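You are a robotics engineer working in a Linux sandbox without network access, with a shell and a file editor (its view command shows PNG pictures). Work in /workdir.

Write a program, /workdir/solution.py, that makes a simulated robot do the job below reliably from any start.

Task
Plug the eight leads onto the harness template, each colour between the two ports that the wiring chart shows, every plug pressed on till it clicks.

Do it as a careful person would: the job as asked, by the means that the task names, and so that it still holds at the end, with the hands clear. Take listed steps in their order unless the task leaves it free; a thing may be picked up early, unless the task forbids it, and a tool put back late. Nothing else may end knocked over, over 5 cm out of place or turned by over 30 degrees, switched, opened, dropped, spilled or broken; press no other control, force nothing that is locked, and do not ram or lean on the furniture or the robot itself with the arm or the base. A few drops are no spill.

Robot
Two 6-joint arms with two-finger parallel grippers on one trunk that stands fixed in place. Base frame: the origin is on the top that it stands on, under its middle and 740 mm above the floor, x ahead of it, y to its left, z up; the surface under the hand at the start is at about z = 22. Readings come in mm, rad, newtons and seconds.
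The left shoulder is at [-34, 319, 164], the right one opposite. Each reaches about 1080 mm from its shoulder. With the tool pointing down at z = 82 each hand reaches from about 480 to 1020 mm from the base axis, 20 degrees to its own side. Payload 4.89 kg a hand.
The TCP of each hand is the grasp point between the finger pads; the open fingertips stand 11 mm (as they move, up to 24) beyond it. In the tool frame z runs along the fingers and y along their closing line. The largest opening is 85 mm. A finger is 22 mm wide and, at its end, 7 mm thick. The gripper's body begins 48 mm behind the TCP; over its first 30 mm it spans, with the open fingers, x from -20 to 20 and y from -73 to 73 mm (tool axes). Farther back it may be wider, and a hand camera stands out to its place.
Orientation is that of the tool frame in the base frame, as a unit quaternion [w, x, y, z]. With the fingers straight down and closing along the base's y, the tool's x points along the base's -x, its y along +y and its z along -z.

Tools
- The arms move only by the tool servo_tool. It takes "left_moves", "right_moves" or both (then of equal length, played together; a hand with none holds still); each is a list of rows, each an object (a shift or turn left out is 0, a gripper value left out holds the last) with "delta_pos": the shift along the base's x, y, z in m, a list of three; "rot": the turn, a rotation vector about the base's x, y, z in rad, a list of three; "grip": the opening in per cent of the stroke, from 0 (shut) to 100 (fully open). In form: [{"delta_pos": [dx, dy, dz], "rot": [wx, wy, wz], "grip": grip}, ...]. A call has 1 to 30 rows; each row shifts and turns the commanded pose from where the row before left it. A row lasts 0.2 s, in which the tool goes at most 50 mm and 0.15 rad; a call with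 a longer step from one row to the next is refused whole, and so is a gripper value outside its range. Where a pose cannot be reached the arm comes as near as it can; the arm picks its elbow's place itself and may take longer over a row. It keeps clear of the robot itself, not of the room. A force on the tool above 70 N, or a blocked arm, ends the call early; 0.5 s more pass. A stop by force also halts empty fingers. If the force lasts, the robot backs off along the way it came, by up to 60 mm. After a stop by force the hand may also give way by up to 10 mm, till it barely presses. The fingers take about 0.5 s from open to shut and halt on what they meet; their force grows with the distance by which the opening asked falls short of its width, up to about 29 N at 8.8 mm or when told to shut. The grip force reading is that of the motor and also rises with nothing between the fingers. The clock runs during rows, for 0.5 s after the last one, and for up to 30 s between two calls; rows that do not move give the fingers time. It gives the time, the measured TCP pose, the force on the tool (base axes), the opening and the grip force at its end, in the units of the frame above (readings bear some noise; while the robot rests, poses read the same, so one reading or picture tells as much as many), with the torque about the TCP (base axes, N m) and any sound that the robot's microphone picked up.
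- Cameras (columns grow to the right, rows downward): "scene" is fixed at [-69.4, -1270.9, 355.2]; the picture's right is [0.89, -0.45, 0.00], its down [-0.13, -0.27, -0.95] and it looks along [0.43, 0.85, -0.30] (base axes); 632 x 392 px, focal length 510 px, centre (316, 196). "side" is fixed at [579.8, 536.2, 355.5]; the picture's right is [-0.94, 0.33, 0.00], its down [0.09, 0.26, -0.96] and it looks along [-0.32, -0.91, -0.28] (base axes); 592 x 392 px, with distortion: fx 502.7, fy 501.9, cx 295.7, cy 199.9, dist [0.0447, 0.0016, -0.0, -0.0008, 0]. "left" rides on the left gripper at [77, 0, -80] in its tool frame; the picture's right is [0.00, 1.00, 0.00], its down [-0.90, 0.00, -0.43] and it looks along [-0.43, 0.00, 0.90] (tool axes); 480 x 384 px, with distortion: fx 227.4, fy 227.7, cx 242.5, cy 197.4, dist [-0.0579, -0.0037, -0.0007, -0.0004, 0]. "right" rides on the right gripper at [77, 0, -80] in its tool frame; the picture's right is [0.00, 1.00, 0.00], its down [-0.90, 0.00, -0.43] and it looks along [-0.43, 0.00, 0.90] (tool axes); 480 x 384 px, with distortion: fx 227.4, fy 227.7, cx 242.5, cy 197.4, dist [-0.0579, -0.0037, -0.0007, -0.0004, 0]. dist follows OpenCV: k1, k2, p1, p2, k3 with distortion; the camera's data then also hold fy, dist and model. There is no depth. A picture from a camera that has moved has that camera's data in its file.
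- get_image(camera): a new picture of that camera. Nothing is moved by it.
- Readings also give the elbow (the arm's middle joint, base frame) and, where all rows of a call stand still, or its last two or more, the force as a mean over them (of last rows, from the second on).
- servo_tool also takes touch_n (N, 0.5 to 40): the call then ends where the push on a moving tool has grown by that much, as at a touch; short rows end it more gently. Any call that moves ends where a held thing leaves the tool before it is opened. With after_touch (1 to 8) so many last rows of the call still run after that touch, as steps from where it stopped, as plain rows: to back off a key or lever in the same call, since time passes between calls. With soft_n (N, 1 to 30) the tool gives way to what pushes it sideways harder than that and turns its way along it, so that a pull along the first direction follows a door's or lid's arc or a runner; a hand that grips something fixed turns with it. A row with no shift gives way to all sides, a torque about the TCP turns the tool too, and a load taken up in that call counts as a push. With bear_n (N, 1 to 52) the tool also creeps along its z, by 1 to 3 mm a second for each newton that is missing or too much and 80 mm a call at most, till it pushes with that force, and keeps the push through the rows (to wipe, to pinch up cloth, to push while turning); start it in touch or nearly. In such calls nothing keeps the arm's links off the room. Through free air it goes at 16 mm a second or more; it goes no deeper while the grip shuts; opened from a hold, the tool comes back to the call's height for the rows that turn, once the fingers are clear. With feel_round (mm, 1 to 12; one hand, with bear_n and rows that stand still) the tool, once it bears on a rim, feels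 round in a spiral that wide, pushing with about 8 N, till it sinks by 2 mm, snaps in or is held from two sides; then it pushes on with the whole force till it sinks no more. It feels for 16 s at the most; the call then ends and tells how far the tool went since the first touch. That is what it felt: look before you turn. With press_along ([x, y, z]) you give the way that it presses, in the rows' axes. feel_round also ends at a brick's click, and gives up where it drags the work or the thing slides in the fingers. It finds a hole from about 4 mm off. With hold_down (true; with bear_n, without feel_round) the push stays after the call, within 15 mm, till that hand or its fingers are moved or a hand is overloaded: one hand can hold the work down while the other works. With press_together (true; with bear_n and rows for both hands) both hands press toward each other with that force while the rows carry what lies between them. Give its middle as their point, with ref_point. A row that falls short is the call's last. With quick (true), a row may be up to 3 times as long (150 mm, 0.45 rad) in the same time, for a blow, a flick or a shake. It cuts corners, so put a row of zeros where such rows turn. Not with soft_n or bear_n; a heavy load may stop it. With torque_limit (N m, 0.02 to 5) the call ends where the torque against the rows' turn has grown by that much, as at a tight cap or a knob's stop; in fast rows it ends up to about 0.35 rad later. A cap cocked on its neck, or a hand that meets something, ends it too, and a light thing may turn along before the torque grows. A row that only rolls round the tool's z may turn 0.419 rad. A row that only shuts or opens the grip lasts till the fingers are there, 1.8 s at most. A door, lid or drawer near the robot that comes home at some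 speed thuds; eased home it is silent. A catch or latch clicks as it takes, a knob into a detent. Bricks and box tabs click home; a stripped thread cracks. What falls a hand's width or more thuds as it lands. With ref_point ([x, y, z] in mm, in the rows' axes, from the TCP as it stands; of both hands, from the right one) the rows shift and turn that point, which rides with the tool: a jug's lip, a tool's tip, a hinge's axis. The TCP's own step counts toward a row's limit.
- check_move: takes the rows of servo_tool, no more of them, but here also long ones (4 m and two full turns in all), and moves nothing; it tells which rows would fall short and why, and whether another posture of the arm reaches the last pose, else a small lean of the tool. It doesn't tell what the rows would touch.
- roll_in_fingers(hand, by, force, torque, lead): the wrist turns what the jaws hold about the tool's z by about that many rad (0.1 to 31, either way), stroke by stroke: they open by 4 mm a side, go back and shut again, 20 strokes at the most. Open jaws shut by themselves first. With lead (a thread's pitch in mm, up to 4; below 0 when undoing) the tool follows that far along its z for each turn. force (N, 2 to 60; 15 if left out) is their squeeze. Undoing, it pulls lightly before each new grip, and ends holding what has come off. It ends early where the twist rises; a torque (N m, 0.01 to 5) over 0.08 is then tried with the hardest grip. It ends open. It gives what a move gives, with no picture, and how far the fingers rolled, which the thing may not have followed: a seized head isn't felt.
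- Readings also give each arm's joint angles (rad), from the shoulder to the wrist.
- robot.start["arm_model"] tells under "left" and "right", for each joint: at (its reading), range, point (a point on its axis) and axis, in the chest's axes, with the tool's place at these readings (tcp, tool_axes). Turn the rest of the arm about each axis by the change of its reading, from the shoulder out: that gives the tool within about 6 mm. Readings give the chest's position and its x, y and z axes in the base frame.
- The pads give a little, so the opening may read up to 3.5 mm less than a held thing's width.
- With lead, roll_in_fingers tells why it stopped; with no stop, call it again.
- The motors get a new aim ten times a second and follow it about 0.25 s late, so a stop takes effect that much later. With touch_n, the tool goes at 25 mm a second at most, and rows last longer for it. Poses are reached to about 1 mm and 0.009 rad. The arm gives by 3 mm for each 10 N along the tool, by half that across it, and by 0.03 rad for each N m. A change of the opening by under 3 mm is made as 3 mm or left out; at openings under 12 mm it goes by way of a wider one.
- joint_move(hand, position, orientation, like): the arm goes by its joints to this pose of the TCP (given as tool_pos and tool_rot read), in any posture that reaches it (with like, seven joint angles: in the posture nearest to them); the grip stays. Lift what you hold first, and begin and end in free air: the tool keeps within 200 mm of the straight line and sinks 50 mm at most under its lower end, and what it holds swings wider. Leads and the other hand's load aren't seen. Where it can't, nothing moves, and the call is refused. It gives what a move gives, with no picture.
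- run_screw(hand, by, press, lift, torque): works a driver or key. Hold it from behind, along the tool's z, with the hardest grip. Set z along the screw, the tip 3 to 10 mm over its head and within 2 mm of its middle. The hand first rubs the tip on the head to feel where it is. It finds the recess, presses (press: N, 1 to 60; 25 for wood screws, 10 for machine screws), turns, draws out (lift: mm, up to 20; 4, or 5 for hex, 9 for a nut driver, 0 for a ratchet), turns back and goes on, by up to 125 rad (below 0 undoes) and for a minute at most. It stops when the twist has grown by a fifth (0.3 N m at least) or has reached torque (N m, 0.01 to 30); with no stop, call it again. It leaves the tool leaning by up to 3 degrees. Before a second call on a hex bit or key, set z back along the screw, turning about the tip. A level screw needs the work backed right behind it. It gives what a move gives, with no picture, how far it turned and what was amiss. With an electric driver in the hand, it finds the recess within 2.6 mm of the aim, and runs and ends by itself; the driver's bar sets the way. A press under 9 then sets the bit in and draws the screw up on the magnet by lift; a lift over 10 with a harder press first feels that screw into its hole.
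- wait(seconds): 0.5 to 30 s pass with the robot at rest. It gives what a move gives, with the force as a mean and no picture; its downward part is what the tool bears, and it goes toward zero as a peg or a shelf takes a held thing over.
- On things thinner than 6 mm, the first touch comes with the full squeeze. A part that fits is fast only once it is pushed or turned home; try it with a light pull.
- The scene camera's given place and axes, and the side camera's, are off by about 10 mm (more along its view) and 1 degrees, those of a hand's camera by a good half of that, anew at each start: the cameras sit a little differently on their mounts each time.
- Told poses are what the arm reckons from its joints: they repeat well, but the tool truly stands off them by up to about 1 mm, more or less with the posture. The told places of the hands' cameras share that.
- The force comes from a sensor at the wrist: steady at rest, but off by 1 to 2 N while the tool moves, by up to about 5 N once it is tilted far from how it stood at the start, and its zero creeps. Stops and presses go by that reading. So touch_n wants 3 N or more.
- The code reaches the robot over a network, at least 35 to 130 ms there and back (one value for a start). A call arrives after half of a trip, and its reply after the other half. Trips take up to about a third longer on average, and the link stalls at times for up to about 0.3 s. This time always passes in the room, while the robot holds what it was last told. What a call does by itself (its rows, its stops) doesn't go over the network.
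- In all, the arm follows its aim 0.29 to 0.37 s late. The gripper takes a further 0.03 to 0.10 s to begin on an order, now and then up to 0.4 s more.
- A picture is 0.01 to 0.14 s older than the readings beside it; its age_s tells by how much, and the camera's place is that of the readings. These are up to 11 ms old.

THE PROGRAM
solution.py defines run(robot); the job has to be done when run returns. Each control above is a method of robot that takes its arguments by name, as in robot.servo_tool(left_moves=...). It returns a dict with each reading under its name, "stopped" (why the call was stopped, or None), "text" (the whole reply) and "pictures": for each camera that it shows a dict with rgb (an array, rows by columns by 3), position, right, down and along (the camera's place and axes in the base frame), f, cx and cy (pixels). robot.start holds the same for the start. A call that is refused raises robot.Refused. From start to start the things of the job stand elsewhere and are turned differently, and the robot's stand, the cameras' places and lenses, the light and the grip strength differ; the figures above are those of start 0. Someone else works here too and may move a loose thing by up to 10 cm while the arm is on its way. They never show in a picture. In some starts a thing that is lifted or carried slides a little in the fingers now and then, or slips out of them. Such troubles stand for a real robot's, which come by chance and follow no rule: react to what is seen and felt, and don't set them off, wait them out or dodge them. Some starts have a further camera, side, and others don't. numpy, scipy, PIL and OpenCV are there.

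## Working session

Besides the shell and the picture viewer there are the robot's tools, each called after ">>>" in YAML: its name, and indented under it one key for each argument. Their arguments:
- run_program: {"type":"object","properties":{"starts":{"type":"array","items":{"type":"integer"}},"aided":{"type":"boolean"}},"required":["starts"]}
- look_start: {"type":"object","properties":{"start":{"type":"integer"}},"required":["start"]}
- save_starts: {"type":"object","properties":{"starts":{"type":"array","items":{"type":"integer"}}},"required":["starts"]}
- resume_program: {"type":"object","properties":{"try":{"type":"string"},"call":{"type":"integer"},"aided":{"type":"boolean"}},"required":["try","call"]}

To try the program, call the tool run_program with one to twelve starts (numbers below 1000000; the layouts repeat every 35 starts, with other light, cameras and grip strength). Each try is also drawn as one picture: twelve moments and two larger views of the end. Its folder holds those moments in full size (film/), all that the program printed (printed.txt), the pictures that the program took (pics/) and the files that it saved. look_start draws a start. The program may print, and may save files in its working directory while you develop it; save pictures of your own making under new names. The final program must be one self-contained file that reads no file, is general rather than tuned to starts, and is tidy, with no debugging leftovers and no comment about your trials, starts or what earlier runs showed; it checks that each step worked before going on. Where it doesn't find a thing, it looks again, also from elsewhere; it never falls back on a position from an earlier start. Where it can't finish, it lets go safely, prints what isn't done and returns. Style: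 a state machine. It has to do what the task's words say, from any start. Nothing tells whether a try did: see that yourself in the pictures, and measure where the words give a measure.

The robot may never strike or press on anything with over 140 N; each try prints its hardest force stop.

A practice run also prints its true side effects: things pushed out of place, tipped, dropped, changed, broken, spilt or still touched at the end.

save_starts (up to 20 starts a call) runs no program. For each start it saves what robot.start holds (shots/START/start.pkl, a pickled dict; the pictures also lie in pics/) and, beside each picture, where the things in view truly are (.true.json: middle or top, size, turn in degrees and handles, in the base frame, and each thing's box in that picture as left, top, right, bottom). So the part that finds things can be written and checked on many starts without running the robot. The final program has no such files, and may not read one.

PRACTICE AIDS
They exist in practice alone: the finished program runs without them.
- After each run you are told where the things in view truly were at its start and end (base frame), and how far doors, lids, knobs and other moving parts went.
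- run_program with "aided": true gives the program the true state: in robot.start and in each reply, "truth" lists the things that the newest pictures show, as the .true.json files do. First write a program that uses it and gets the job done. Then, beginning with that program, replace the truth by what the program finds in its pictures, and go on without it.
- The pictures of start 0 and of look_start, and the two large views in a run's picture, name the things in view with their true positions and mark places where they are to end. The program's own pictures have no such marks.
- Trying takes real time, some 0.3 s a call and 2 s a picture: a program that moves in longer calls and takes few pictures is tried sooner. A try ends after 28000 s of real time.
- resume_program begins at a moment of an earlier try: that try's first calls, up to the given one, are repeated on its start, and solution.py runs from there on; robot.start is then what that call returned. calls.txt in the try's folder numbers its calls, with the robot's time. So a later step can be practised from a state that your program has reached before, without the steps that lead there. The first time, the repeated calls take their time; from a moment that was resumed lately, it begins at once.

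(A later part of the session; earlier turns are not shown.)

```bash
cd /workdir/dev; cat parts/p6_plan.py
```

```text
# ---------------------------------------------------------------- grasps

@dataclass
class Grasp:
    """A hold on a plug, and how the plug then sits in the hand."""
    pose: np.ndarray
    opening: float
    mouth: np.ndarray   # from the fingertips, in tool axes; of a loose hold, the point that is set on the bench
    pitch: float        # at which the held plug is upright; of a loose hold, at which it is put down
    stub: float         # the stub's heading from the yaw, at that pitch
    cost: float
    cover: float = 0.0  # the length of the body between the pads; 0 of a loose hold

    @property
    def firm(self):
        return self.cover >= 10.5

    def over(self, place, yaw):
        """The pose that holds the plug upright with its mouth at that place."""
        return np.r_[place - tool_axes([0, 0, 0, yaw, self.pitch]) @ self.mouth, yaw, self.pitch]

    def stub_at(self, poses):
        """The end of the held plug's stub, and its direction, at these poses."""
        upright, axes = tool_axes([0, 0, 0, 0, self.pitch]), tool_axes(poses)
        way = axes @ (level(self.stub) @ upright)
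        return poses[..., :3] + axes @ (self.mouth + STUB_HEIGHT * upright[2]) + STUB_REACH * way, way


def hold_across(plug, yaw, pitch):
    """The grasp at that yaw and pitch whose pads cover most of the body, or None."""
    axes = tool_axes([0, 0, 0, yaw, pitch])
    axis, stub = plug.axis @ axes, plug.stub @ axes
    axis = unit(axis * [1, 0, 1])
    middles = np.stack(np.meshgrid(np.arange(-12, 12.1, 0.5), 0, np.arange(-12, 8.1, 0.5)), -1).reshape(-1, 3)
    corners = np.array([[-FINGER_HALF_WIDTH, 0, 0], [FINGER_HALF_WIDTH, 0, 0]]) - middles[:, None]
    lying, in_the_way = plug.tilt > 60, abs(stub[1]) > 0.7
    fits = plug.middle[2] + (corners @ axes[2]).min(1) >= (1.5 if lying else 4.5)
    fits &= BODY_MIDDLE + (corners @ axis).min(1) >= (1.0 if lying else 4.0)
    if in_the_way:
        root = axis * (STUB_HEIGHT - BODY_MIDDLE) - 3.7 * lying * axes[2]
        fits &= middles[:, 2] + root[2] >= STUB_RADIUS + 0.2
    line = middles[:, None] + axis * (np.arange(COLLAR_HEIGHT + 0.5, HEIGHT) - BODY_MIDDLE)[:, None]
    covered = ramp(np.minimum(-line[..., 2], FINGER_HALF_WIDTH - abs(line[..., 0])), 0, 3).sum(1)
    covered = np.where(fits, covered - 0.01 * abs(middles[:, 0]), 0)
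    if covered.max() < 2.5:
        return None
    middle = middles[covered.argmax()]
    upright = np.degrees(np.arctan2(axis[0], -axis[2]))
    stub = tool_axes([0, 0, 0, 0, upright]) @ stub
    askew = np.degrees(np.arcsin(min(abs(stub[1]), 1)))
    if not in_the_way:
        stub[1] = np.clip(stub[1], -0.45 * abs(stub[0]), 0.45 * abs(stub[0]))
    cost = (14 - covered.max()) / 5 + (upright / 30) ** 2 + (min(askew, 45) / 25) ** 2
    return Grasp(np.r_[plug.middle - axes @ middle, yaw, pitch], 30.0 + 6 * (askew > 30), middle - axis * BODY_MIDDLE,
                 upright, heading(stub), cost, covered.max())


def across_grasps(hand, plug):
    """The grasps across a plug's body that the arm and the room allow, and from which it can be turned upright."""
    if plug.tilt < 25:
        yaws = heading(plug.stub) + np.array([0, -20, 20, -40, 40, -65, 65, 90])
        leans = (0, -15, 15, -30, 25, 35, 45)
    else:
        yaws, leans = heading(plug.axis) + np.array([0, -10, 10]), (-35, -30, -25, -15, 0, 15, 30, 45, 50, 55, 60)
    grasps = []
    for yaw, lean in itertools.product(hand.nearest_turn(plug.middle, np.r_[yaws, yaws + 180]), leans):
        pitch = lean + np.degrees(np.arctan2(plug.axis @ level(yaw), plug.axis[2]))
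        grasp = hold_across(plug, yaw, pitch) if -41 < pitch < 66 else None
        if grasp:
            grasp.cost += (plug.axis @ level(yaw + 90) / 0.15) ** 2 * (plug.tilt >= 25)
            grasp.cost += 4 * ramp(pitch, 35, 50) * (not grasp.firm)
            grasps.append(grasp)
    return with_room(hand, grasps)


def with_room(hand, grasps):
    """Those grasps that the hand can come down to and shut in, dearer where it is tight."""
    kept = []
    for grasp in grasps:
        if hand.margin(grasp.pose, 2 * RADIUS, skip=("pins",))[0] < 0:
            continue
        for narrower in (0, 6):
            room = hand.margin([grasp.pose, shifted(grasp.pose, 40 * UP)], grasp.opening - narrower).min()
            if room > 0.5:
                grasp.opening -= narrower
                grasp.cost += narrower / 6 + 2 * ramp(room, 5, 0)
                kept.append(grasp)
                break
    return sorted(kept, key=lambda g: g.cost)


def loose_grasps(hand, plug, floor=0.0):
    """Grasps that will lift a plug though not turn it upright. One on its head is put down with its stub up."""
    grasps, on_head = [], plug.tilt > 120
    for turn, pitch in itertools.product(range(0, 360, 90 if 60 < plug.tilt < 120 else 20), (0, -20, 20, -35, 35)):
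        yaw = hand.nearest_turn(plug.middle, heading(plug.axis) + turn)
        final = np.clip(pitch - 90 * on_head * np.sign(plug.stub @ level(yaw)), -40, 60)
        axes, final_axes = tool_axes([0, 0, 0, yaw, pitch]), tool_axes([0, 0, 0, yaw, final])
        corner, final_corner = FINGER_HALF_WIDTH * abs(np.sin(np.radians([pitch, final])))
        turned = final_axes @ axes.T @ plug.axes
        cost = 4 * (plug.stub @ axes[:, 1]) ** 2 + (9 - abs(final - pitch) / 10 if on_head else (pitch / 20) ** 2)
        for aside in (0, -6, 6):
            tip = np.r_[plug.middle[:2], floor + max(3.2 + 0.8 * corner, 2 + corner)] + aside * level(yaw)
            middle = (plug.middle - tip) @ axes
            height = max(-lowest_point(np.zeros(3), turned), middle @ final_axes[2] + final_corner + 2)
            grasps.append(Grasp(np.r_[tip, yaw, pitch], 36.0, middle - height * final_axes[2], final,
                                heading(-turned[:, 2] if on_head else plug.stub) - yaw, cost + abs(aside) / 4))
    return with_room(hand, grasps)


# ---------------------------------------------------------------- leads

@dataclass
class Lead:
    colour: str
    ports: dict                                  # name -> place of the pin's foot
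    seated: dict = field(default_factory=dict)   # name -> heading of the plug's stub
    side: int = 1                                # the cord is to bow left (1) or right of the way between the ports
    buried: float = 0.0                          # above 0 once another cord was seen to lie across it
    moves: int = 0                               # how often its next plug was set aside
    setbacks: int = 0
    lost: int = 0                                # how often in a row none of its plugs was found
    failures: list = field(default_factory=list)  # the poses of grasps that came to nothing
    shunned: np.ndarray = None                   # the place of a plug by which the lead would not come free

    @property
    def span(self):
        first, second = self.ports.values()
        return second - first

    @property
    def length(self):
        return np.linalg.norm(self.span) + SLACK

    @property
    def free_ports(self):
        return [name for name in self.ports if name not in self.seated]

    @property
    def anchor(self):
        return self.ports[next(iter(self.seated))] + UP * STUB_HEIGHT

    def reaches(self, place):
        return not self.seated or np.linalg.norm(place - self.anchor) < self.length + 25

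    def shuns(self, place):
        return self.shunned is not None and np.linalg.norm((place - self.shunned)[:2]) < 25

    def warily(self, grasps):
        """The grasps, best first, made dearer where they are like one that failed."""
        for grasp in grasps:
            grasp.cost += 3 * sum((abs(grasp.pose - pose) < (15, 15, 15, 25, 18)).all() for pose in self.failures)
        return sorted(grasps, key=lambda grasp: grasp.cost)

    def headings(self, side):
        """The cord's heading all along it, if it bows to that side in an arc."""
        half = brentq(lambda a: np.sin(a) / a - np.linalg.norm(self.span) / self.length, 0.01, np.pi)
        return heading(self.span) + side * np.degrees(half) * np.linspace(1, -1, 40)

    def bow(self, side):
        return next(iter(self.ports.values())) + np.cumsum(level(self.headings(side)), 0) * self.length / 40

    def stub_wish(self, port):
        """The heading that the stub at that port should have for the cord to bow as planned."""
        first, *_, last = self.headings(0.85 * self.side)
        return first if port == next(iter(self.ports)) else last + 180

    def turn_wish(self, plug, port):
        """How far to turn the second plug on its way so that the cord gets no twist."""
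        def bend(place, stub):
            chord = heading(place - self.anchor)
            return wrap(chord - next(iter(self.seated.values()))) + wrap(stub + 180 - chord)
        return bend(self.ports[port], self.stub_wish(port)) - bend(plug.middle, heading(plug.stub))

    def slack(self, grasp, poses):
        """The length of cord to spare between the seated plug and the held one."""
        fixed = level(next(iter(self.seated.values())))
        end, held = grasp.stub_at(poses)
        chord = end - self.anchor - STUB_REACH * fixed
        bends = np.arccos(np.clip([unit(chord) @ fixed, -(unit(chord) * held).sum(-1)], -1, 1))
        return self.length - 2 * STUB_REACH - np.linalg.norm(chord, axis=-1) - 9 * (bends - np.sin(bends)).sum(0)


@dataclass
class Plan:
    """How one plug gets onto its pin, and where the lead's other plug is to rest till its turn."""
    grasp: Grasp
    port: str
    yaw: float
    cost: float
    spot: np.ndarray = None


def plan_seating(hand, lead, plug, grasps, port):
    """The best of these grasps for seating a plug at a port, with the yaw there, or None."""
    place, wish, best = lead.ports[port], lead.stub_wish(port), None
    astray = np.array([0, -12, 12, -25, 25, -40, 40, -55, 55, -75, 75, -100, 100, -130, 130, 180])
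    for grasp in grasps:
        if best and grasp.cost > best.cost:
            break
        yaws = hand.nearest_turn(place, wish + astray - grasp.stub)
        poses = [grasp.over(place + UP * height, yaw) for height in (2, HOVER, 110) for yaw in yaws]
        room = hand.margin(poses, RELEASE, skip=("pins",)).reshape(3, -1).min(0)
        costs = grasp.cost + np.minimum((astray / 35) ** 2, abs(astray) / 20) + 2 * ramp(room, 8, 0)
        if lead.seated:
            twist = abs(yaws - astray - grasp.pose[3] - lead.turn_wish(plug, port))
            costs += 4 * ramp(twist, 150, 300)
        costs[room < 1.5] = np.inf
        if costs.min() < (best.cost if best else np.inf):
            best = Plan(grasp, port, yaws[costs.argmin()], costs.min())
    return best


def spot_costs(hand, elbow_room, spots):
    """How ill suited these places on the bench are for putting a plug down and taking it up again."""
    room = hand.room
    from_base = np.linalg.norm((spots - hand.arm.shoulder)[..., :2], axis=-1)
    solid = room.gap(spots + UP * 20, skip=set(room.layers) - {"clutter"})
    return (5 * ramp(elbow_room[room.cells(spots)], 36, 0) ** 2 + 14 * ramp(room.beside("board", spots), 70, 0) ** 2
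            + 14 * ramp(solid, 110, 0) ** 2 + 14 * ramp(room.beside("edge", spots), 70, 0) ** 2
            + 8 * ramp(from_base, 340, 200) ** 2)


def resting_spot(hand, elbow_room, lead, port, wish):
    """Where the second plug is to rest, best in the wished heading from the first one's port; and its cost."""
    turns, shares = np.meshgrid(np.arange(-180, 180, 4.0), np.arange(0.55, 0.88, 0.04))
    ways = level(wish + turns)
    spots = lead.ports[port] * [1, 1, 0] + ways * shares[..., None] * lead.length
    costs = sum(spot_costs(hand, elbow_room, spots + ways * by) for by in (0, DRAG)) * 0.6
    costs += (turns / 70) ** 2 + 5 * (0.87 - shares)
    return spots[np.unravel_index(costs.argmin(), costs.shape)], costs.min()


def plan_setting(hand, elbow_room, lead, plug, grasp, near, cord):
    """The pose at which to put the held plug down near a place, with its stub toward a point of its cord, or None."""
    spots = (near * [1, 1, 0] + box_grid((-180, 181, -180, 181), 12.0)).reshape(-1, 3)
    costs = spot_costs(hand, elbow_room, spots) + np.linalg.norm((spots - near)[:, :2], axis=1) / 30
    costs += 6 * ramp(hand.room.beside("loose", spots), 35, 5) + 50 * (hand.room.beside("board", spots) < 15)
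    if lead.seated:
        costs += 50 * ramp(np.linalg.norm(spots - lead.anchor, axis=1), lead.length - 30, lead.length + 20)
    best = np.inf, None
    for index in np.argsort(costs)[[0, 1, 3, 6, 10, 16, 25, 40, 60]]:
        spot = spots[index]
        for turn in (0, -30, 30, -60, 60, -90, 90, -130, 130):
            yaw = hand.nearest_turn(spot, heading(cord - spot) + turn - grasp.stub)
            pose, cost = grasp.over(spot, yaw), costs[index] + (turn / 50) ** 2 + (abs(yaw - grasp.pose[3]) / 150) ** 2
            if cost >= best[0] or hand.margin([shifted(pose, UP * h) for h in (1, 45)], grasp.opening).min() < 3:
                continue
            if not grasp.cover:
                moved = Plug(spot + UP * RADIUS, spin(yaw - grasp.pose[3]) @ plug.axes)
                cost += 8 * (60 < plug.tilt < 120 and not across_grasps(hand, moved))
            best = min(best, (cost, pose), key=lambda option: option[0])
    return best[1]


def plan_swing(hand, lead, grasp, hover):
    """A way for the second plug to its pin on which the cord is neither taut nor trailing."""
    share = np.linspace(0, 1, 15)[:, None]
    hump = np.minimum(1, 4 * np.minimum(share, 1 - share))
    outward = unit(((hand.pose + hover)[:3] / 2 - hand.arm.shoulder) * [1, 1, 0])
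    heights = np.arange(max(hover[2], 65), 340, 4.0)
    for out, lean, late in itertools.product((0, 35, 70, -35), (hover[4], 0, 20), (1, 2, 0.5)):
        way = hand.pose + (hover - hand.pose) * share
        way[:, :3] += hump * out * outward
        way[:, 3:4] = hand.pose[3] + (hover[3] - hand.pose[3]) * share ** late
        way[:, 4:] += hump * (lean - way[:, 4:])
        slack = lead.slack(grasp, (way * [1, 1, 0, 1, 1])[:, None] + heights[:, None] * [0, 0, 1, 0, 0])
        way[:, 2] = heights[np.maximum((slack > 22).sum(1) - 1, 0)]
        way = list(way[1:]) + [hover]
        poses = hand.steps([hand.pose] + way, 60, 25)[1:]
        if hand.margin(poses, RELEASE).min() > 1.5 and lead.slack(grasp, poses[4:]).min() > 0:
            return way
    raise Stuck("the cord allows no way to the port")
```

```bash
cd /workdir/dev; cat parts/p7_job.py
```

```text
# ---------------------------------------------------------------- the job

class State(Enum):
    MAKE_ROOM = auto()
    FIND_TEMPLATE = auto()
    READ_CHART = auto()
    SURVEY = auto()
    CHOOSE = auto()
    LOCATE = auto()
    SEARCH = auto()
    PICK = auto()
    SET_ASIDE = auto()
    LAY_OUT = auto()
    BRING = auto()
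    PLUG_IN = auto()
    PRESS = auto()
    CHECK = auto()
    RECOVER = auto()
    WITHDRAW = auto()
    REPORT = auto()
    DONE = auto()


HANDLING = (State.PICK, State.SET_ASIDE, State.LAY_OUT, State.BRING, State.PLUG_IN, State.PRESS)


class Job:
    """The state machine: each state is the method of its name, and gives the next state."""

    def __init__(self, robot):
        self.robot, self.hand = robot, Hand(robot)
        self.eyes, self.room = Eyes(self.hand), self.hand.room
        self.leads, self.lead = [], None
        self.plug = self.grasp = self.plan = None
        self.haven = None                 # near where the held plug may be put down, and a point of its cord
        self.resume = State.MAKE_ROOM     # where to go on after a setback
        self.failed, self.setbacks = None, 0

    def run(self):
        state = State.MAKE_ROOM
        while state is not State.DONE:
            try:
                self.robot.note("==", state.name, self.lead and self.lead.colour)  #D
                state = getattr(self, state.name.lower())()
            except (Stuck, self.robot.Refused):
                self.robot.trouble(state.name, self.lead and self.lead.colour)  #D
                self.failed, self.setbacks = state, self.setbacks + 1
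                if state is State.WITHDRAW:
                    state = State.REPORT
                else:
                    state = State.RECOVER if self.setbacks < ALL_PATIENCE + 5 else State.WITHDRAW

    # -------------------------------------------------------- getting to know the bench

    def make_room(self):
        """Takes the left hand up and out of the right arm's way."""
        shift = (PARKED - self.hand.reply["left_tool_pos"]) / 1000
        count = int(np.linalg.norm(shift) / 0.048) + 1
        self.hand.reply = self.robot.servo_tool(left_moves=[{"delta_pos": list(shift / count)}] * count)
        if np.linalg.norm(PARKED - self.hand.reply["left_tool_pos"]) > 50:
            raise Stuck("the left hand is still in the way")
        return State.FIND_TEMPLATE

    def find_template(self):
        self.resume = State.FIND_TEMPLATE
        self.eyes.find_board()
        self.robot.keep("cal", (self.eyes.board, self.hand.mount, self.eyes.balance))  #D
        return State.READ_CHART

    def read_chart(self):
        self.eyes.find_wiring()
        self.leads = [Lead(colour, {name: on_board(self.eyes.board, [*PORTS[name], DISC_TOP - BOARD_TOP])
                                    for name in names}) for colour, names in self.eyes.wiring.items()]
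        self.map_things()
        return State.SURVEY

    def survey(self):
        self.resume = State.SURVEY
        self.eyes.references = self.eyes.board_views()
        self.robot.keep("board", ("empty", self.robot.pics(len(self.eyes.stations))))  #D
        self.eyes.survey()
        e = self.eyes; self.robot.keep("survey", (e.bench.copy(), e.bare.copy(), dict(e.loose), self.room.layers["clutter"][1] < 0, e.chart))  #D
        self.resume = State.CHOOSE
        return State.CHOOSE

    def seats(self):
        return [lead.ports[port] for lead in self.leads for port in lead.seated]

    def map_things(self, but=None):
        """Puts the pins and the plugs into the room's maps, but for the plug at that place."""
        self.room.put_posts("pins", PIN_TOP, 3, [lead.ports[p] for lead in self.leads for p in lead.free_ports])
        self.room.put_posts("seated", DISC_TOP + HEIGHT, RADIUS, self.seats())
        self.room.put_posts("loose", HEIGHT, RADIUS + 2, [p for places in self.eyes.loose.values() for p in places
                                                          if but is None or np.linalg.norm((p - but)[:2]) > 9])

    # -------------------------------------------------------- what to take next

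    def choose(self):
        """Goes on with a lead that is half done, else takes one that lies on top and can keep off the free pins."""
        if self.hand.pops:
            return State.CHECK
        options = []
        for lead in self.leads:
            if not lead.free_ports or lead.setbacks >= PATIENCE:
                continue
            pins = [other.ports[p] for other in self.leads if other is not lead for p in other.free_ports]
            elbow_room = self.eyes.elbow_room(lead.colour)
            for lead.side in [lead.side] if lead.seated else [1, -1]:
                clear = np.linalg.norm(lead.bow(lead.side)[:, None] - np.array(pins + [UP * 1000]), axis=-1).min()
                rest = min(resting_spot(self.hand, elbow_room, lead, p, lead.stub_wish(p))[1] for p in lead.free_ports)
                cost = 12 * ramp(clear, 42, 0) + rest + 40 * lead.buried + 3 * lead.setbacks + 70 * lead.lost
                options.append((cost - 100 * len(lead.seated) - 20 * bool(lead.moves), lead.side, lead))
        if not options or self.setbacks >= ALL_PATIENCE:
            return State.WITHDRAW
        _, side, self.lead = min(options, key=lambda option: option[0])
        self.lead.side = side
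        self.robot.note("options", *[f"{o[2].colour}{o[1]:+d}:{o[0]:.1f}" for o in sorted(options, key=lambda o: o[0])[:6]])  #D
        return State.LOCATE

    def locate(self):
        """Looks where the lead's loose plugs were last seen, and on the template if one is missing there."""
        lead, eyes = self.lead, self.eyes
        known = [p for p in eyes.loose[lead.colour] if lead.reaches(p)]
        view = eyes.glance(known[:2]) if known else None
        places = [p for p in eyes.loose[lead.colour] if lead.reaches(p)]
        if view and len(places) > 1 and not (lead.seated or lead.buried or lead.moves):
            whole = eyes.wholeness(view, lead.colour)
            self.robot.note("whole", whole)  #D
            if whole < 0.55:
                lead.buried = 1.0 - whole
                return State.CHOOSE
        if len(places) < len(lead.free_ports) and (lead.seated or lead.setbacks) and self.plan_for_stray(0.6):
            return State.PICK
        return State.PICK if self.plan_for(places) else State.SEARCH

    def search(self):
        """Looks for the lead all over the bench and the template, and follows up mere hints of its colour."""
        lead, eyes = self.lead, self.eyes
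        centre, reach = (lead.anchor, lead.length + 25) if lead.seated else (eyes.board[:3], 700)
        self.map_things()
        if lead.seated and not lead.lost and self.plan_for(eyes.hunches(lead.colour, centre, reach)):
            return State.PICK
        eyes.survey()
        self.map_things()
        places = [p for p in eyes.loose[lead.colour] if lead.reaches(p)]
        if self.plan_for(places + eyes.hunches(lead.colour, centre, reach)):
            return State.PICK
        if self.plan_for_stray(0.45 if lead.lost < 2 else 0.3):
            return State.PICK
        lead.lost += 1
        raise Stuck("no plug of that colour can be got at")

    def options_for(self, plug):
        """(cost, plug, grasp, plan) of the best thing to do with a plug; without a plan it is to be set aside."""
        hand, lead = self.hand, self.lead
        self.map_things(but=plug.middle)
        grasps, shunned = lead.warily(across_grasps(hand, plug)), 200 * lead.shuns(plug.middle)
        firm = [grasp for grasp in grasps if grasp.firm or lead.moves >= 5]
        plans = [plan for plan in (plan_seating(hand, lead, plug, firm, port) for port in lead.free_ports) if plan]
        if plans:
            for plan in plans if not lead.seated else ():
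                plan.spot, cost = resting_spot(hand, self.eyes.elbow_room(lead.colour), lead, plan.port,
                                               plan.yaw + plan.grasp.stub)
                plan.cost += cost
            plan = min(plans, key=lambda plan: plan.cost)
            return [(plan.cost + shunned, plug, plan.grasp, plan)]
        others = grasps[:1] + lead.warily(loose_grasps(hand, plug))[:1]
        return [(50 + shunned + grasp.cost + 12 * (not grasp.cover), plug, grasp, None) for grasp in others]

    def plan_for(self, places):
        """Looks closely at plugs on the bench and plans for the handiest; tells whether there is one."""
        lead, eyes, options = self.lead, self.eyes, []
        self.map_things()
        for place in sorted(places[:2], key=lambda p: 100 * lead.shuns(p) - min(self.room.gap(p[None], ("loose",))[0], 60)) + places[2:]:
            plug = eyes.examine(lead.colour, place)
            self.robot.exam(lead.colour, place, plug)  #D
            eyes.loose[lead.colour] = [p for p in eyes.loose[lead.colour] if p is not place]
            if plug:
                eyes.loose[lead.colour].append(plug.middle)
                options += self.options_for(plug)
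                if any(plan and grasp.cost < 2.5 and cost < 50 for cost, _, grasp, plan in options):
                    break
        if options:
            _, self.plug, self.grasp, self.plan = min(options, key=lambda option: option[0])
            middle, cord = self.plug.middle, eyes.cord_toward(lead.colour, self.plug.middle)
            self.map_things(but=middle)
            self.haven = middle, middle + 55 * level(heading(self.plug.stub)) if cord is None else cord
            self.robot.plan(self)  #D
        return bool(options)

    def plan_for_stray(self, least):
        """Plans to take a plug of the lead off the template; tells whether there is one that likely."""
        lead, eyes = self.lead, self.eyes
        likelihood, place = eyes.stray(lead.colour, self.seats())
        self.robot.note("stray", lead.colour, likelihood, place)  #D
        if likelihood < least:
            return False
        self.map_things()
        self.plug = Plug(place, np.eye(3))
        floor = max(place[2] - 16, BOARD_TOP + 2 * (self.room.beside("pins", place) < 16))
        grasps = lead.warily(loose_grasps(self.hand, self.plug, floor))
        if grasps:
            port = next(iter(lead.seated), min(lead.ports, key=lambda name: np.linalg.norm(lead.ports[name] - place)))
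            spot, _ = resting_spot(self.hand, eyes.elbow_room(lead.colour), lead, port, lead.stub_wish(port))
            near = spot if lead.seated or not eyes.loose[lead.colour] else 0.6 * eyes.loose[lead.colour][0] + 0.4 * place
            self.grasp, self.plan, self.haven = grasps[0], None, (near, place)
            self.robot.plan(self)  #D
        return bool(grasps)

    # -------------------------------------------------------- carrying a plug

    def check_hold(self):
        if self.hand.width < RADIUS:
            raise Stuck("the fingers are empty")

    def pull(self, *way):
        """Carries the plug gently along a way on which its cord may catch."""
        if self.hand.move(*way, touch_n=7):
            raise Stuck("the cord is caught")
        self.check_hold()

    def let_go(self, opening):
        self.hand.grip(opening)
        self.hand.move(shifted(self.hand.pose, 32 * UP), speed=60)

    def mouth(self):
        tip, axes = self.hand.measured()
        return tip + axes @ self.grasp.mouth

    def pick(self):
        hand, grasp, lead, middle = self.hand, self.grasp, self.lead, self.plug.middle
        lead.lost = 0
        hand.travel(shifted(grasp.pose, 35 * UP), opening=grasp.opening, lowest=60, rest=2)
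        if hand.move(grasp.pose, speed=25, touch_n=6) and hand.pose[2] > grasp.pose[2] + (2.5 if grasp.cover else 6):
            raise Stuck("the fingers met something on their way down")
        hand.grip(0)
        self.check_hold()
        self.robot.snap("gripped", self)  #D
        if grasp.cover and abs(hand.width - 2 * RADIUS) > 1.5:
            hand.grip(grasp.opening)
            raise Stuck("the plug lay askew in the fingers")
        self.eyes.loose[lead.colour] = [p for p in self.eyes.loose[lead.colour] if p is not middle]
        start, tight = hand.pose, 20 - self.room.beside("board", middle)
        if tight > 0 and middle[2] < BOARD_TOP:
            ways = level(np.arange(0, 360, 15.0))
            start = shifted(start, ways[self.room.beside("board", middle + 30 * ways).argmax()] * tight + 2 * UP)
            self.pull(start)
        inward = unit((self.haven[1] - start[:3]) * [1, 1, 0]) * (tight < 0)
        self.pull(shifted(start, 12 * UP), shifted(start, 42 * UP + 6 * inward))
        if not self.plan:
            return State.SET_ASIDE
        return State.BRING if lead.seated else State.LAY_OUT

    def set_aside(self):
        """Puts the held plug down on the bench, upright if the hold allows, where it can be taken better."""
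        hand, lead = self.hand, self.lead
        pose = plan_setting(hand, self.eyes.elbow_room(lead.colour), lead, self.plug, self.grasp, *self.haven)
        if pose is None:
            raise Stuck("there is no place to put the plug down")
        self.robot.note("setting", pose, "from", self.haven)  #D
        height = max(min(hand.pose[2], 85) if lead.seated else hand.pose[2], 45)
        self.pull(*hand.route(shifted(pose, 25 * UP), RELEASE, height, over_board=height - 20))
        hand.move(shifted(pose, -1.5 * UP), speed=15, touch_n=3)
        self.robot.note("set at", hand.pose[2] - pose[2])  #D
        self.robot.snap("set", self)  #D
        place = self.mouth() * [1, 1, 0] + UP * BODY_MIDDLE
        self.eyes.loose[lead.colour].insert(0, place)
        if self.failed in (State.PICK, State.LAY_OUT) and not lead.seated:
            lead.shunned = place
        self.let_go(self.grasp.opening)
        lead.moves += 1
        lead.setbacks += lead.moves > 3
        self.failed = None
        return State.CHOOSE

    def lay_out(self):
        """Lifts the whole lead, drags its other plug upright on the bench and brings the held one over its pin."""
        hand, grasp, plan, lead = self.hand, self.grasp, self.plan, self.lead
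        port, length = lead.ports[plan.port], lead.length
        hover = grasp.over(port + UP * HOVER, plan.yaw)
        turn = wrap(heading(plan.spot - port) - plan.yaw - grasp.stub)
        for share, last in itertools.product((1, 0.8, 0.5, 0), (6, 5, 3)):
            yaw = plan.yaw + share * turn
            back = -level(yaw + grasp.stub)
            high, *way = [grasp.over(plan.spot + back * out + UP * height, yaw) for out, height in (
                (OVERHANG - DRAG, length + 60), (OVERHANG - DRAG, length - 18), (0.36 * length - DRAG, 0.93 * length - 12),
                (0.57 * length - 0.7 * DRAG, 0.82 * length - 9), (0.75 * length - 0.3 * DRAG, 0.66 * length - 6),
                (0.87 * length, 0.5 * length - 3))[:last]]
            way += [np.r_[hover[:2], max(0.4 * length, hover[2]), hover[3:]], hover]
            if hand.margin(hand.steps([high] + way, 100), RELEASE).min() > 1:
                break
        else:
            raise Stuck("there is no room to lay the lead out")
        self.robot.note("layout", share, last, turn)  #D
        other = (self.eyes.loose[lead.colour] or [self.haven[1]])[0]
        peeled = np.r_[other[:2] + OVERHANG * unit((hand.pose[:3] - other)[:2]), high[2], hand.pose[3], grasp.pitch]
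        midway = (hand.pose + peeled) / 2 + 0.3 * (peeled - hand.pose) * [-0.6, -0.6, 0, 0, 0]
        if hand.margin(hand.steps([hand.pose, midway, peeled], 100)[2:], RELEASE).min() > 2:
            self.pull(midway, peeled)
        else:
            self.pull(hand.route(high, RELEASE, high[2], over_board=high[2] - 40)[0])
        self.eyes.lifted(lead.colour)
        for each in self.leads:
            each.buried = 0.0
        self.eyes.loose[lead.colour] = [plan.spot + UP * BODY_MIDDLE]
        self.haven = plan.spot + 0.3 * length * back, plan.spot
        hand.travel(high, lowest=high[2], speed=130, rest=4)
        self.check_hold()
        hand.move(way[0], speed=50, rest=4)
        self.pull(*way[1:-2])
        hand.move(*way[-2:], speed=50, rest=2)
        return State.PLUG_IN

    def bring(self):
        """Swings the second plug over to its pin."""
        hover = self.grasp.over(self.lead.ports[self.plan.port] + UP * HOVER, self.plan.yaw)
        self.pull(*plan_swing(self.hand, self.lead, self.grasp, hover))
        self.hand.move(hover, rest=2)
        return State.PLUG_IN

    # -------------------------------------------------------- seating a plug

    def plug_in(self):
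        """Feels the plug onto its pin and pushes as hard as the fingers hold."""
        hand, grasp, plan = self.hand, self.grasp, self.plan
        port, pin = self.lead.ports[plan.port], PIN_TOP - DISC_TOP
        self.robot.snap("hover", self)  #D
        hand.clicks = 0
        push = float(np.clip(0.6 * hand.reply["right_grasp_force"], 10, 28)) if grasp.firm else 5.0
        for reach in (4, 7):
            self.check_hold()
            hand.move(grasp.over(port + UP * (pin + 4), plan.yaw), speed=25, touch_n=5)
            ended = hand.send([{}] * 3, bear_n=push, feel_round=reach, press_along=[0, 0, -1]) or ""
            self.robot.note("felt", (self.mouth() - port) @ spin(plan.yaw), hand.clicks)  #D
            self.check_hold()
            if hand.clicks or "sank" in ended and self.mouth()[2] < port[2] + pin - 1:
                self.let_go(RELEASE)
                return State.PRESS
            self.robot.snap("missed", self)  #D
            hand.move(shifted(hand.pose, 12 * UP), speed=25, rest=1)
        raise Stuck("the plug does not find its pin")

    def touch_top(self, port):
        """Brings the shut fingers down on the plug at a port; gives how far it stands proud, or None without one."""
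        hand, top = self.hand, port + UP * HEIGHT
        options = np.array([(*top, yaw, pitch) for pitch in (0, 15, -15, 25, -25, 35, -35, 45)
                            for yaw in np.r_[hand.pose[3], hand.arm.bearing(top) + np.arange(-160, 161, 20)]])
        options[:, :3] += tool_axes(options)[:, :, 0] * FINGER_HALF_WIDTH * np.sign(options[:, 4:])
        room = np.minimum(hand.margin(options + [0, 0, 4, 0, 0], 0), hand.margin(options + [0, 0, 20, 0, 0], 0))
        pose = options[np.argmin(abs(options[:, 4]) + abs(options[:, 3] - hand.pose[3]) / 15 + 1000 * (room < 3))]
        hand.travel(shifted(pose, 15 * UP), opening=0, rest=2)
        return hand.pose[2] - pose[2] if hand.move(shifted(pose, -3 * UP), speed=12, touch_n=5) else None

    def push_home(self):
        """Presses on the touched plug harder and harder till it clicks, and rocks it if it does not."""
        hand = self.hand
        for _ in range(16):
            if not hand.clicks and hand.force[2] < HARDEST_PUSH - 4:
                hand.move(shifted(hand.pose, -(2.0 if hand.force[2] < 35 else 1.2) * UP))
        eased = shifted(hand.pose, 2 * UP)
        for way in level(np.arange(0, 360, 90.0)):
            if not hand.clicks:
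                hand.move(shifted(eased, 4 * way), speed=10)
        self.robot.note("pressed", hand.force, hand.measured()[0], hand.clicks)  #D

    def back_off(self):
        self.hand.move(np.r_[self.hand.pose[:2], DISC_TOP + HEIGHT + 35, self.hand.pose[3:]], speed=60, rest=1)

    def press(self):
        """Presses on the plug's top with the shut fingers, unless it has clicked already."""
        hand, plan, lead = self.hand, self.plan, self.lead
        if not hand.clicks:
            proud = self.touch_top(lead.ports[plan.port])
            self.robot.note("top", proud)  #D
            if proud is not None and proud < 7.2:
                self.push_home()
            self.back_off()
        if not hand.clicks:
            raise Stuck("the plug did not click")
        lead.seated[plan.port] = plan.yaw + self.grasp.stub
        lead.moves, lead.shunned, self.failed = 0, None, None
        self.robot.note("seated", lead.colour, plan.port)  #D
        if not lead.free_ports:
            self.eyes.lifted(lead.colour)
        self.map_things()
        return State.CHOOSE

    def check(self):
        """After a plug was heard to come off, feels which ones still sit and presses home those that stand proud."""
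        hand = self.hand
        for lead, port in [(lead, port) for lead in self.leads for port in lead.seated]:
            hand.clicks, proud = 0, self.touch_top(lead.ports[port])
            self.robot.note("checked", lead.colour, port, proud)  #D
            if proud is not None and proud > 1.8:
                self.push_home()
            self.back_off()
            if proud is None or proud > 3.5 and not hand.clicks:
                del lead.seated[port]
                lead.setbacks += 1
        hand.pops = 0
        self.map_things()
        return State.CHOOSE

    # -------------------------------------------------------- when something goes wrong, and at the end

    def free_hand(self):
        """Lowers what the hand holds as far as it can, lets go and rises."""
        hand = self.hand
        if hand.opening == 0 and hand.width > RADIUS:
            poses = hand.pose - np.outer(np.arange(0, hand.pose[2], 4.0), [0, 0, 1, 0, 0])
            poses = poses[:np.argmax(np.r_[hand.margin(poses, RELEASE) < 6, True])]
            if len(poses):
                hand.move(poses[-1], touch_n=4)
        hand.grip(max(RELEASE, hand.width + 8))
        hand.move(shifted(hand.pose, UP * max(100 - hand.pose[2], 10)), speed=60, rest=1)

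    def recover(self):
        """Puts a plug that is still held down on the bench, else frees the hand and has things looked at again."""
        hand, lead, handled = self.hand, self.lead, self.failed in HANDLING
        self.robot.snap("trouble", self)  #D
        hand.follow()
        if lead:
            lead.setbacks += 1
        if handled:
            lead.failures.append(self.grasp.pose)
            if hand.opening == 0 and hand.width > RADIUS and self.failed is not State.SET_ASIDE:
                return State.SET_ASIDE
            if self.room.beside("board", hand.pose) > 5:
                self.eyes.loose[lead.colour].insert(0, hand.pose[:3] * [1, 1, 0] + UP * BODY_MIDDLE)
        self.free_hand()
        self.failed = None
        return self.resume

    def withdraw(self):
        self.free_hand()
        if self.leads:
            self.hand.travel(np.r_[self.eyes.board[:3] + [20, 0, 170], 0, 15], opening=STROKE, lowest=120, rest=1)
            self.eyes.board_views(); self.robot.keep("board", ("end", self.robot.pics(len(self.eyes.stations))))  #D
        return State.REPORT

    def report(self):
        missing = [f"the {lead.colour} plug at {port}" for lead in self.leads for port in lead.free_ports]
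        if not self.leads:
            print("Not done: no lead is plugged on, as the template or the chart could not be read.")
        else:
            print(f"Not done: {', '.join(missing)}." if missing else "All eight leads are plugged on.")
        return State.DONE


def run(robot):
    Job(robot).run()
```

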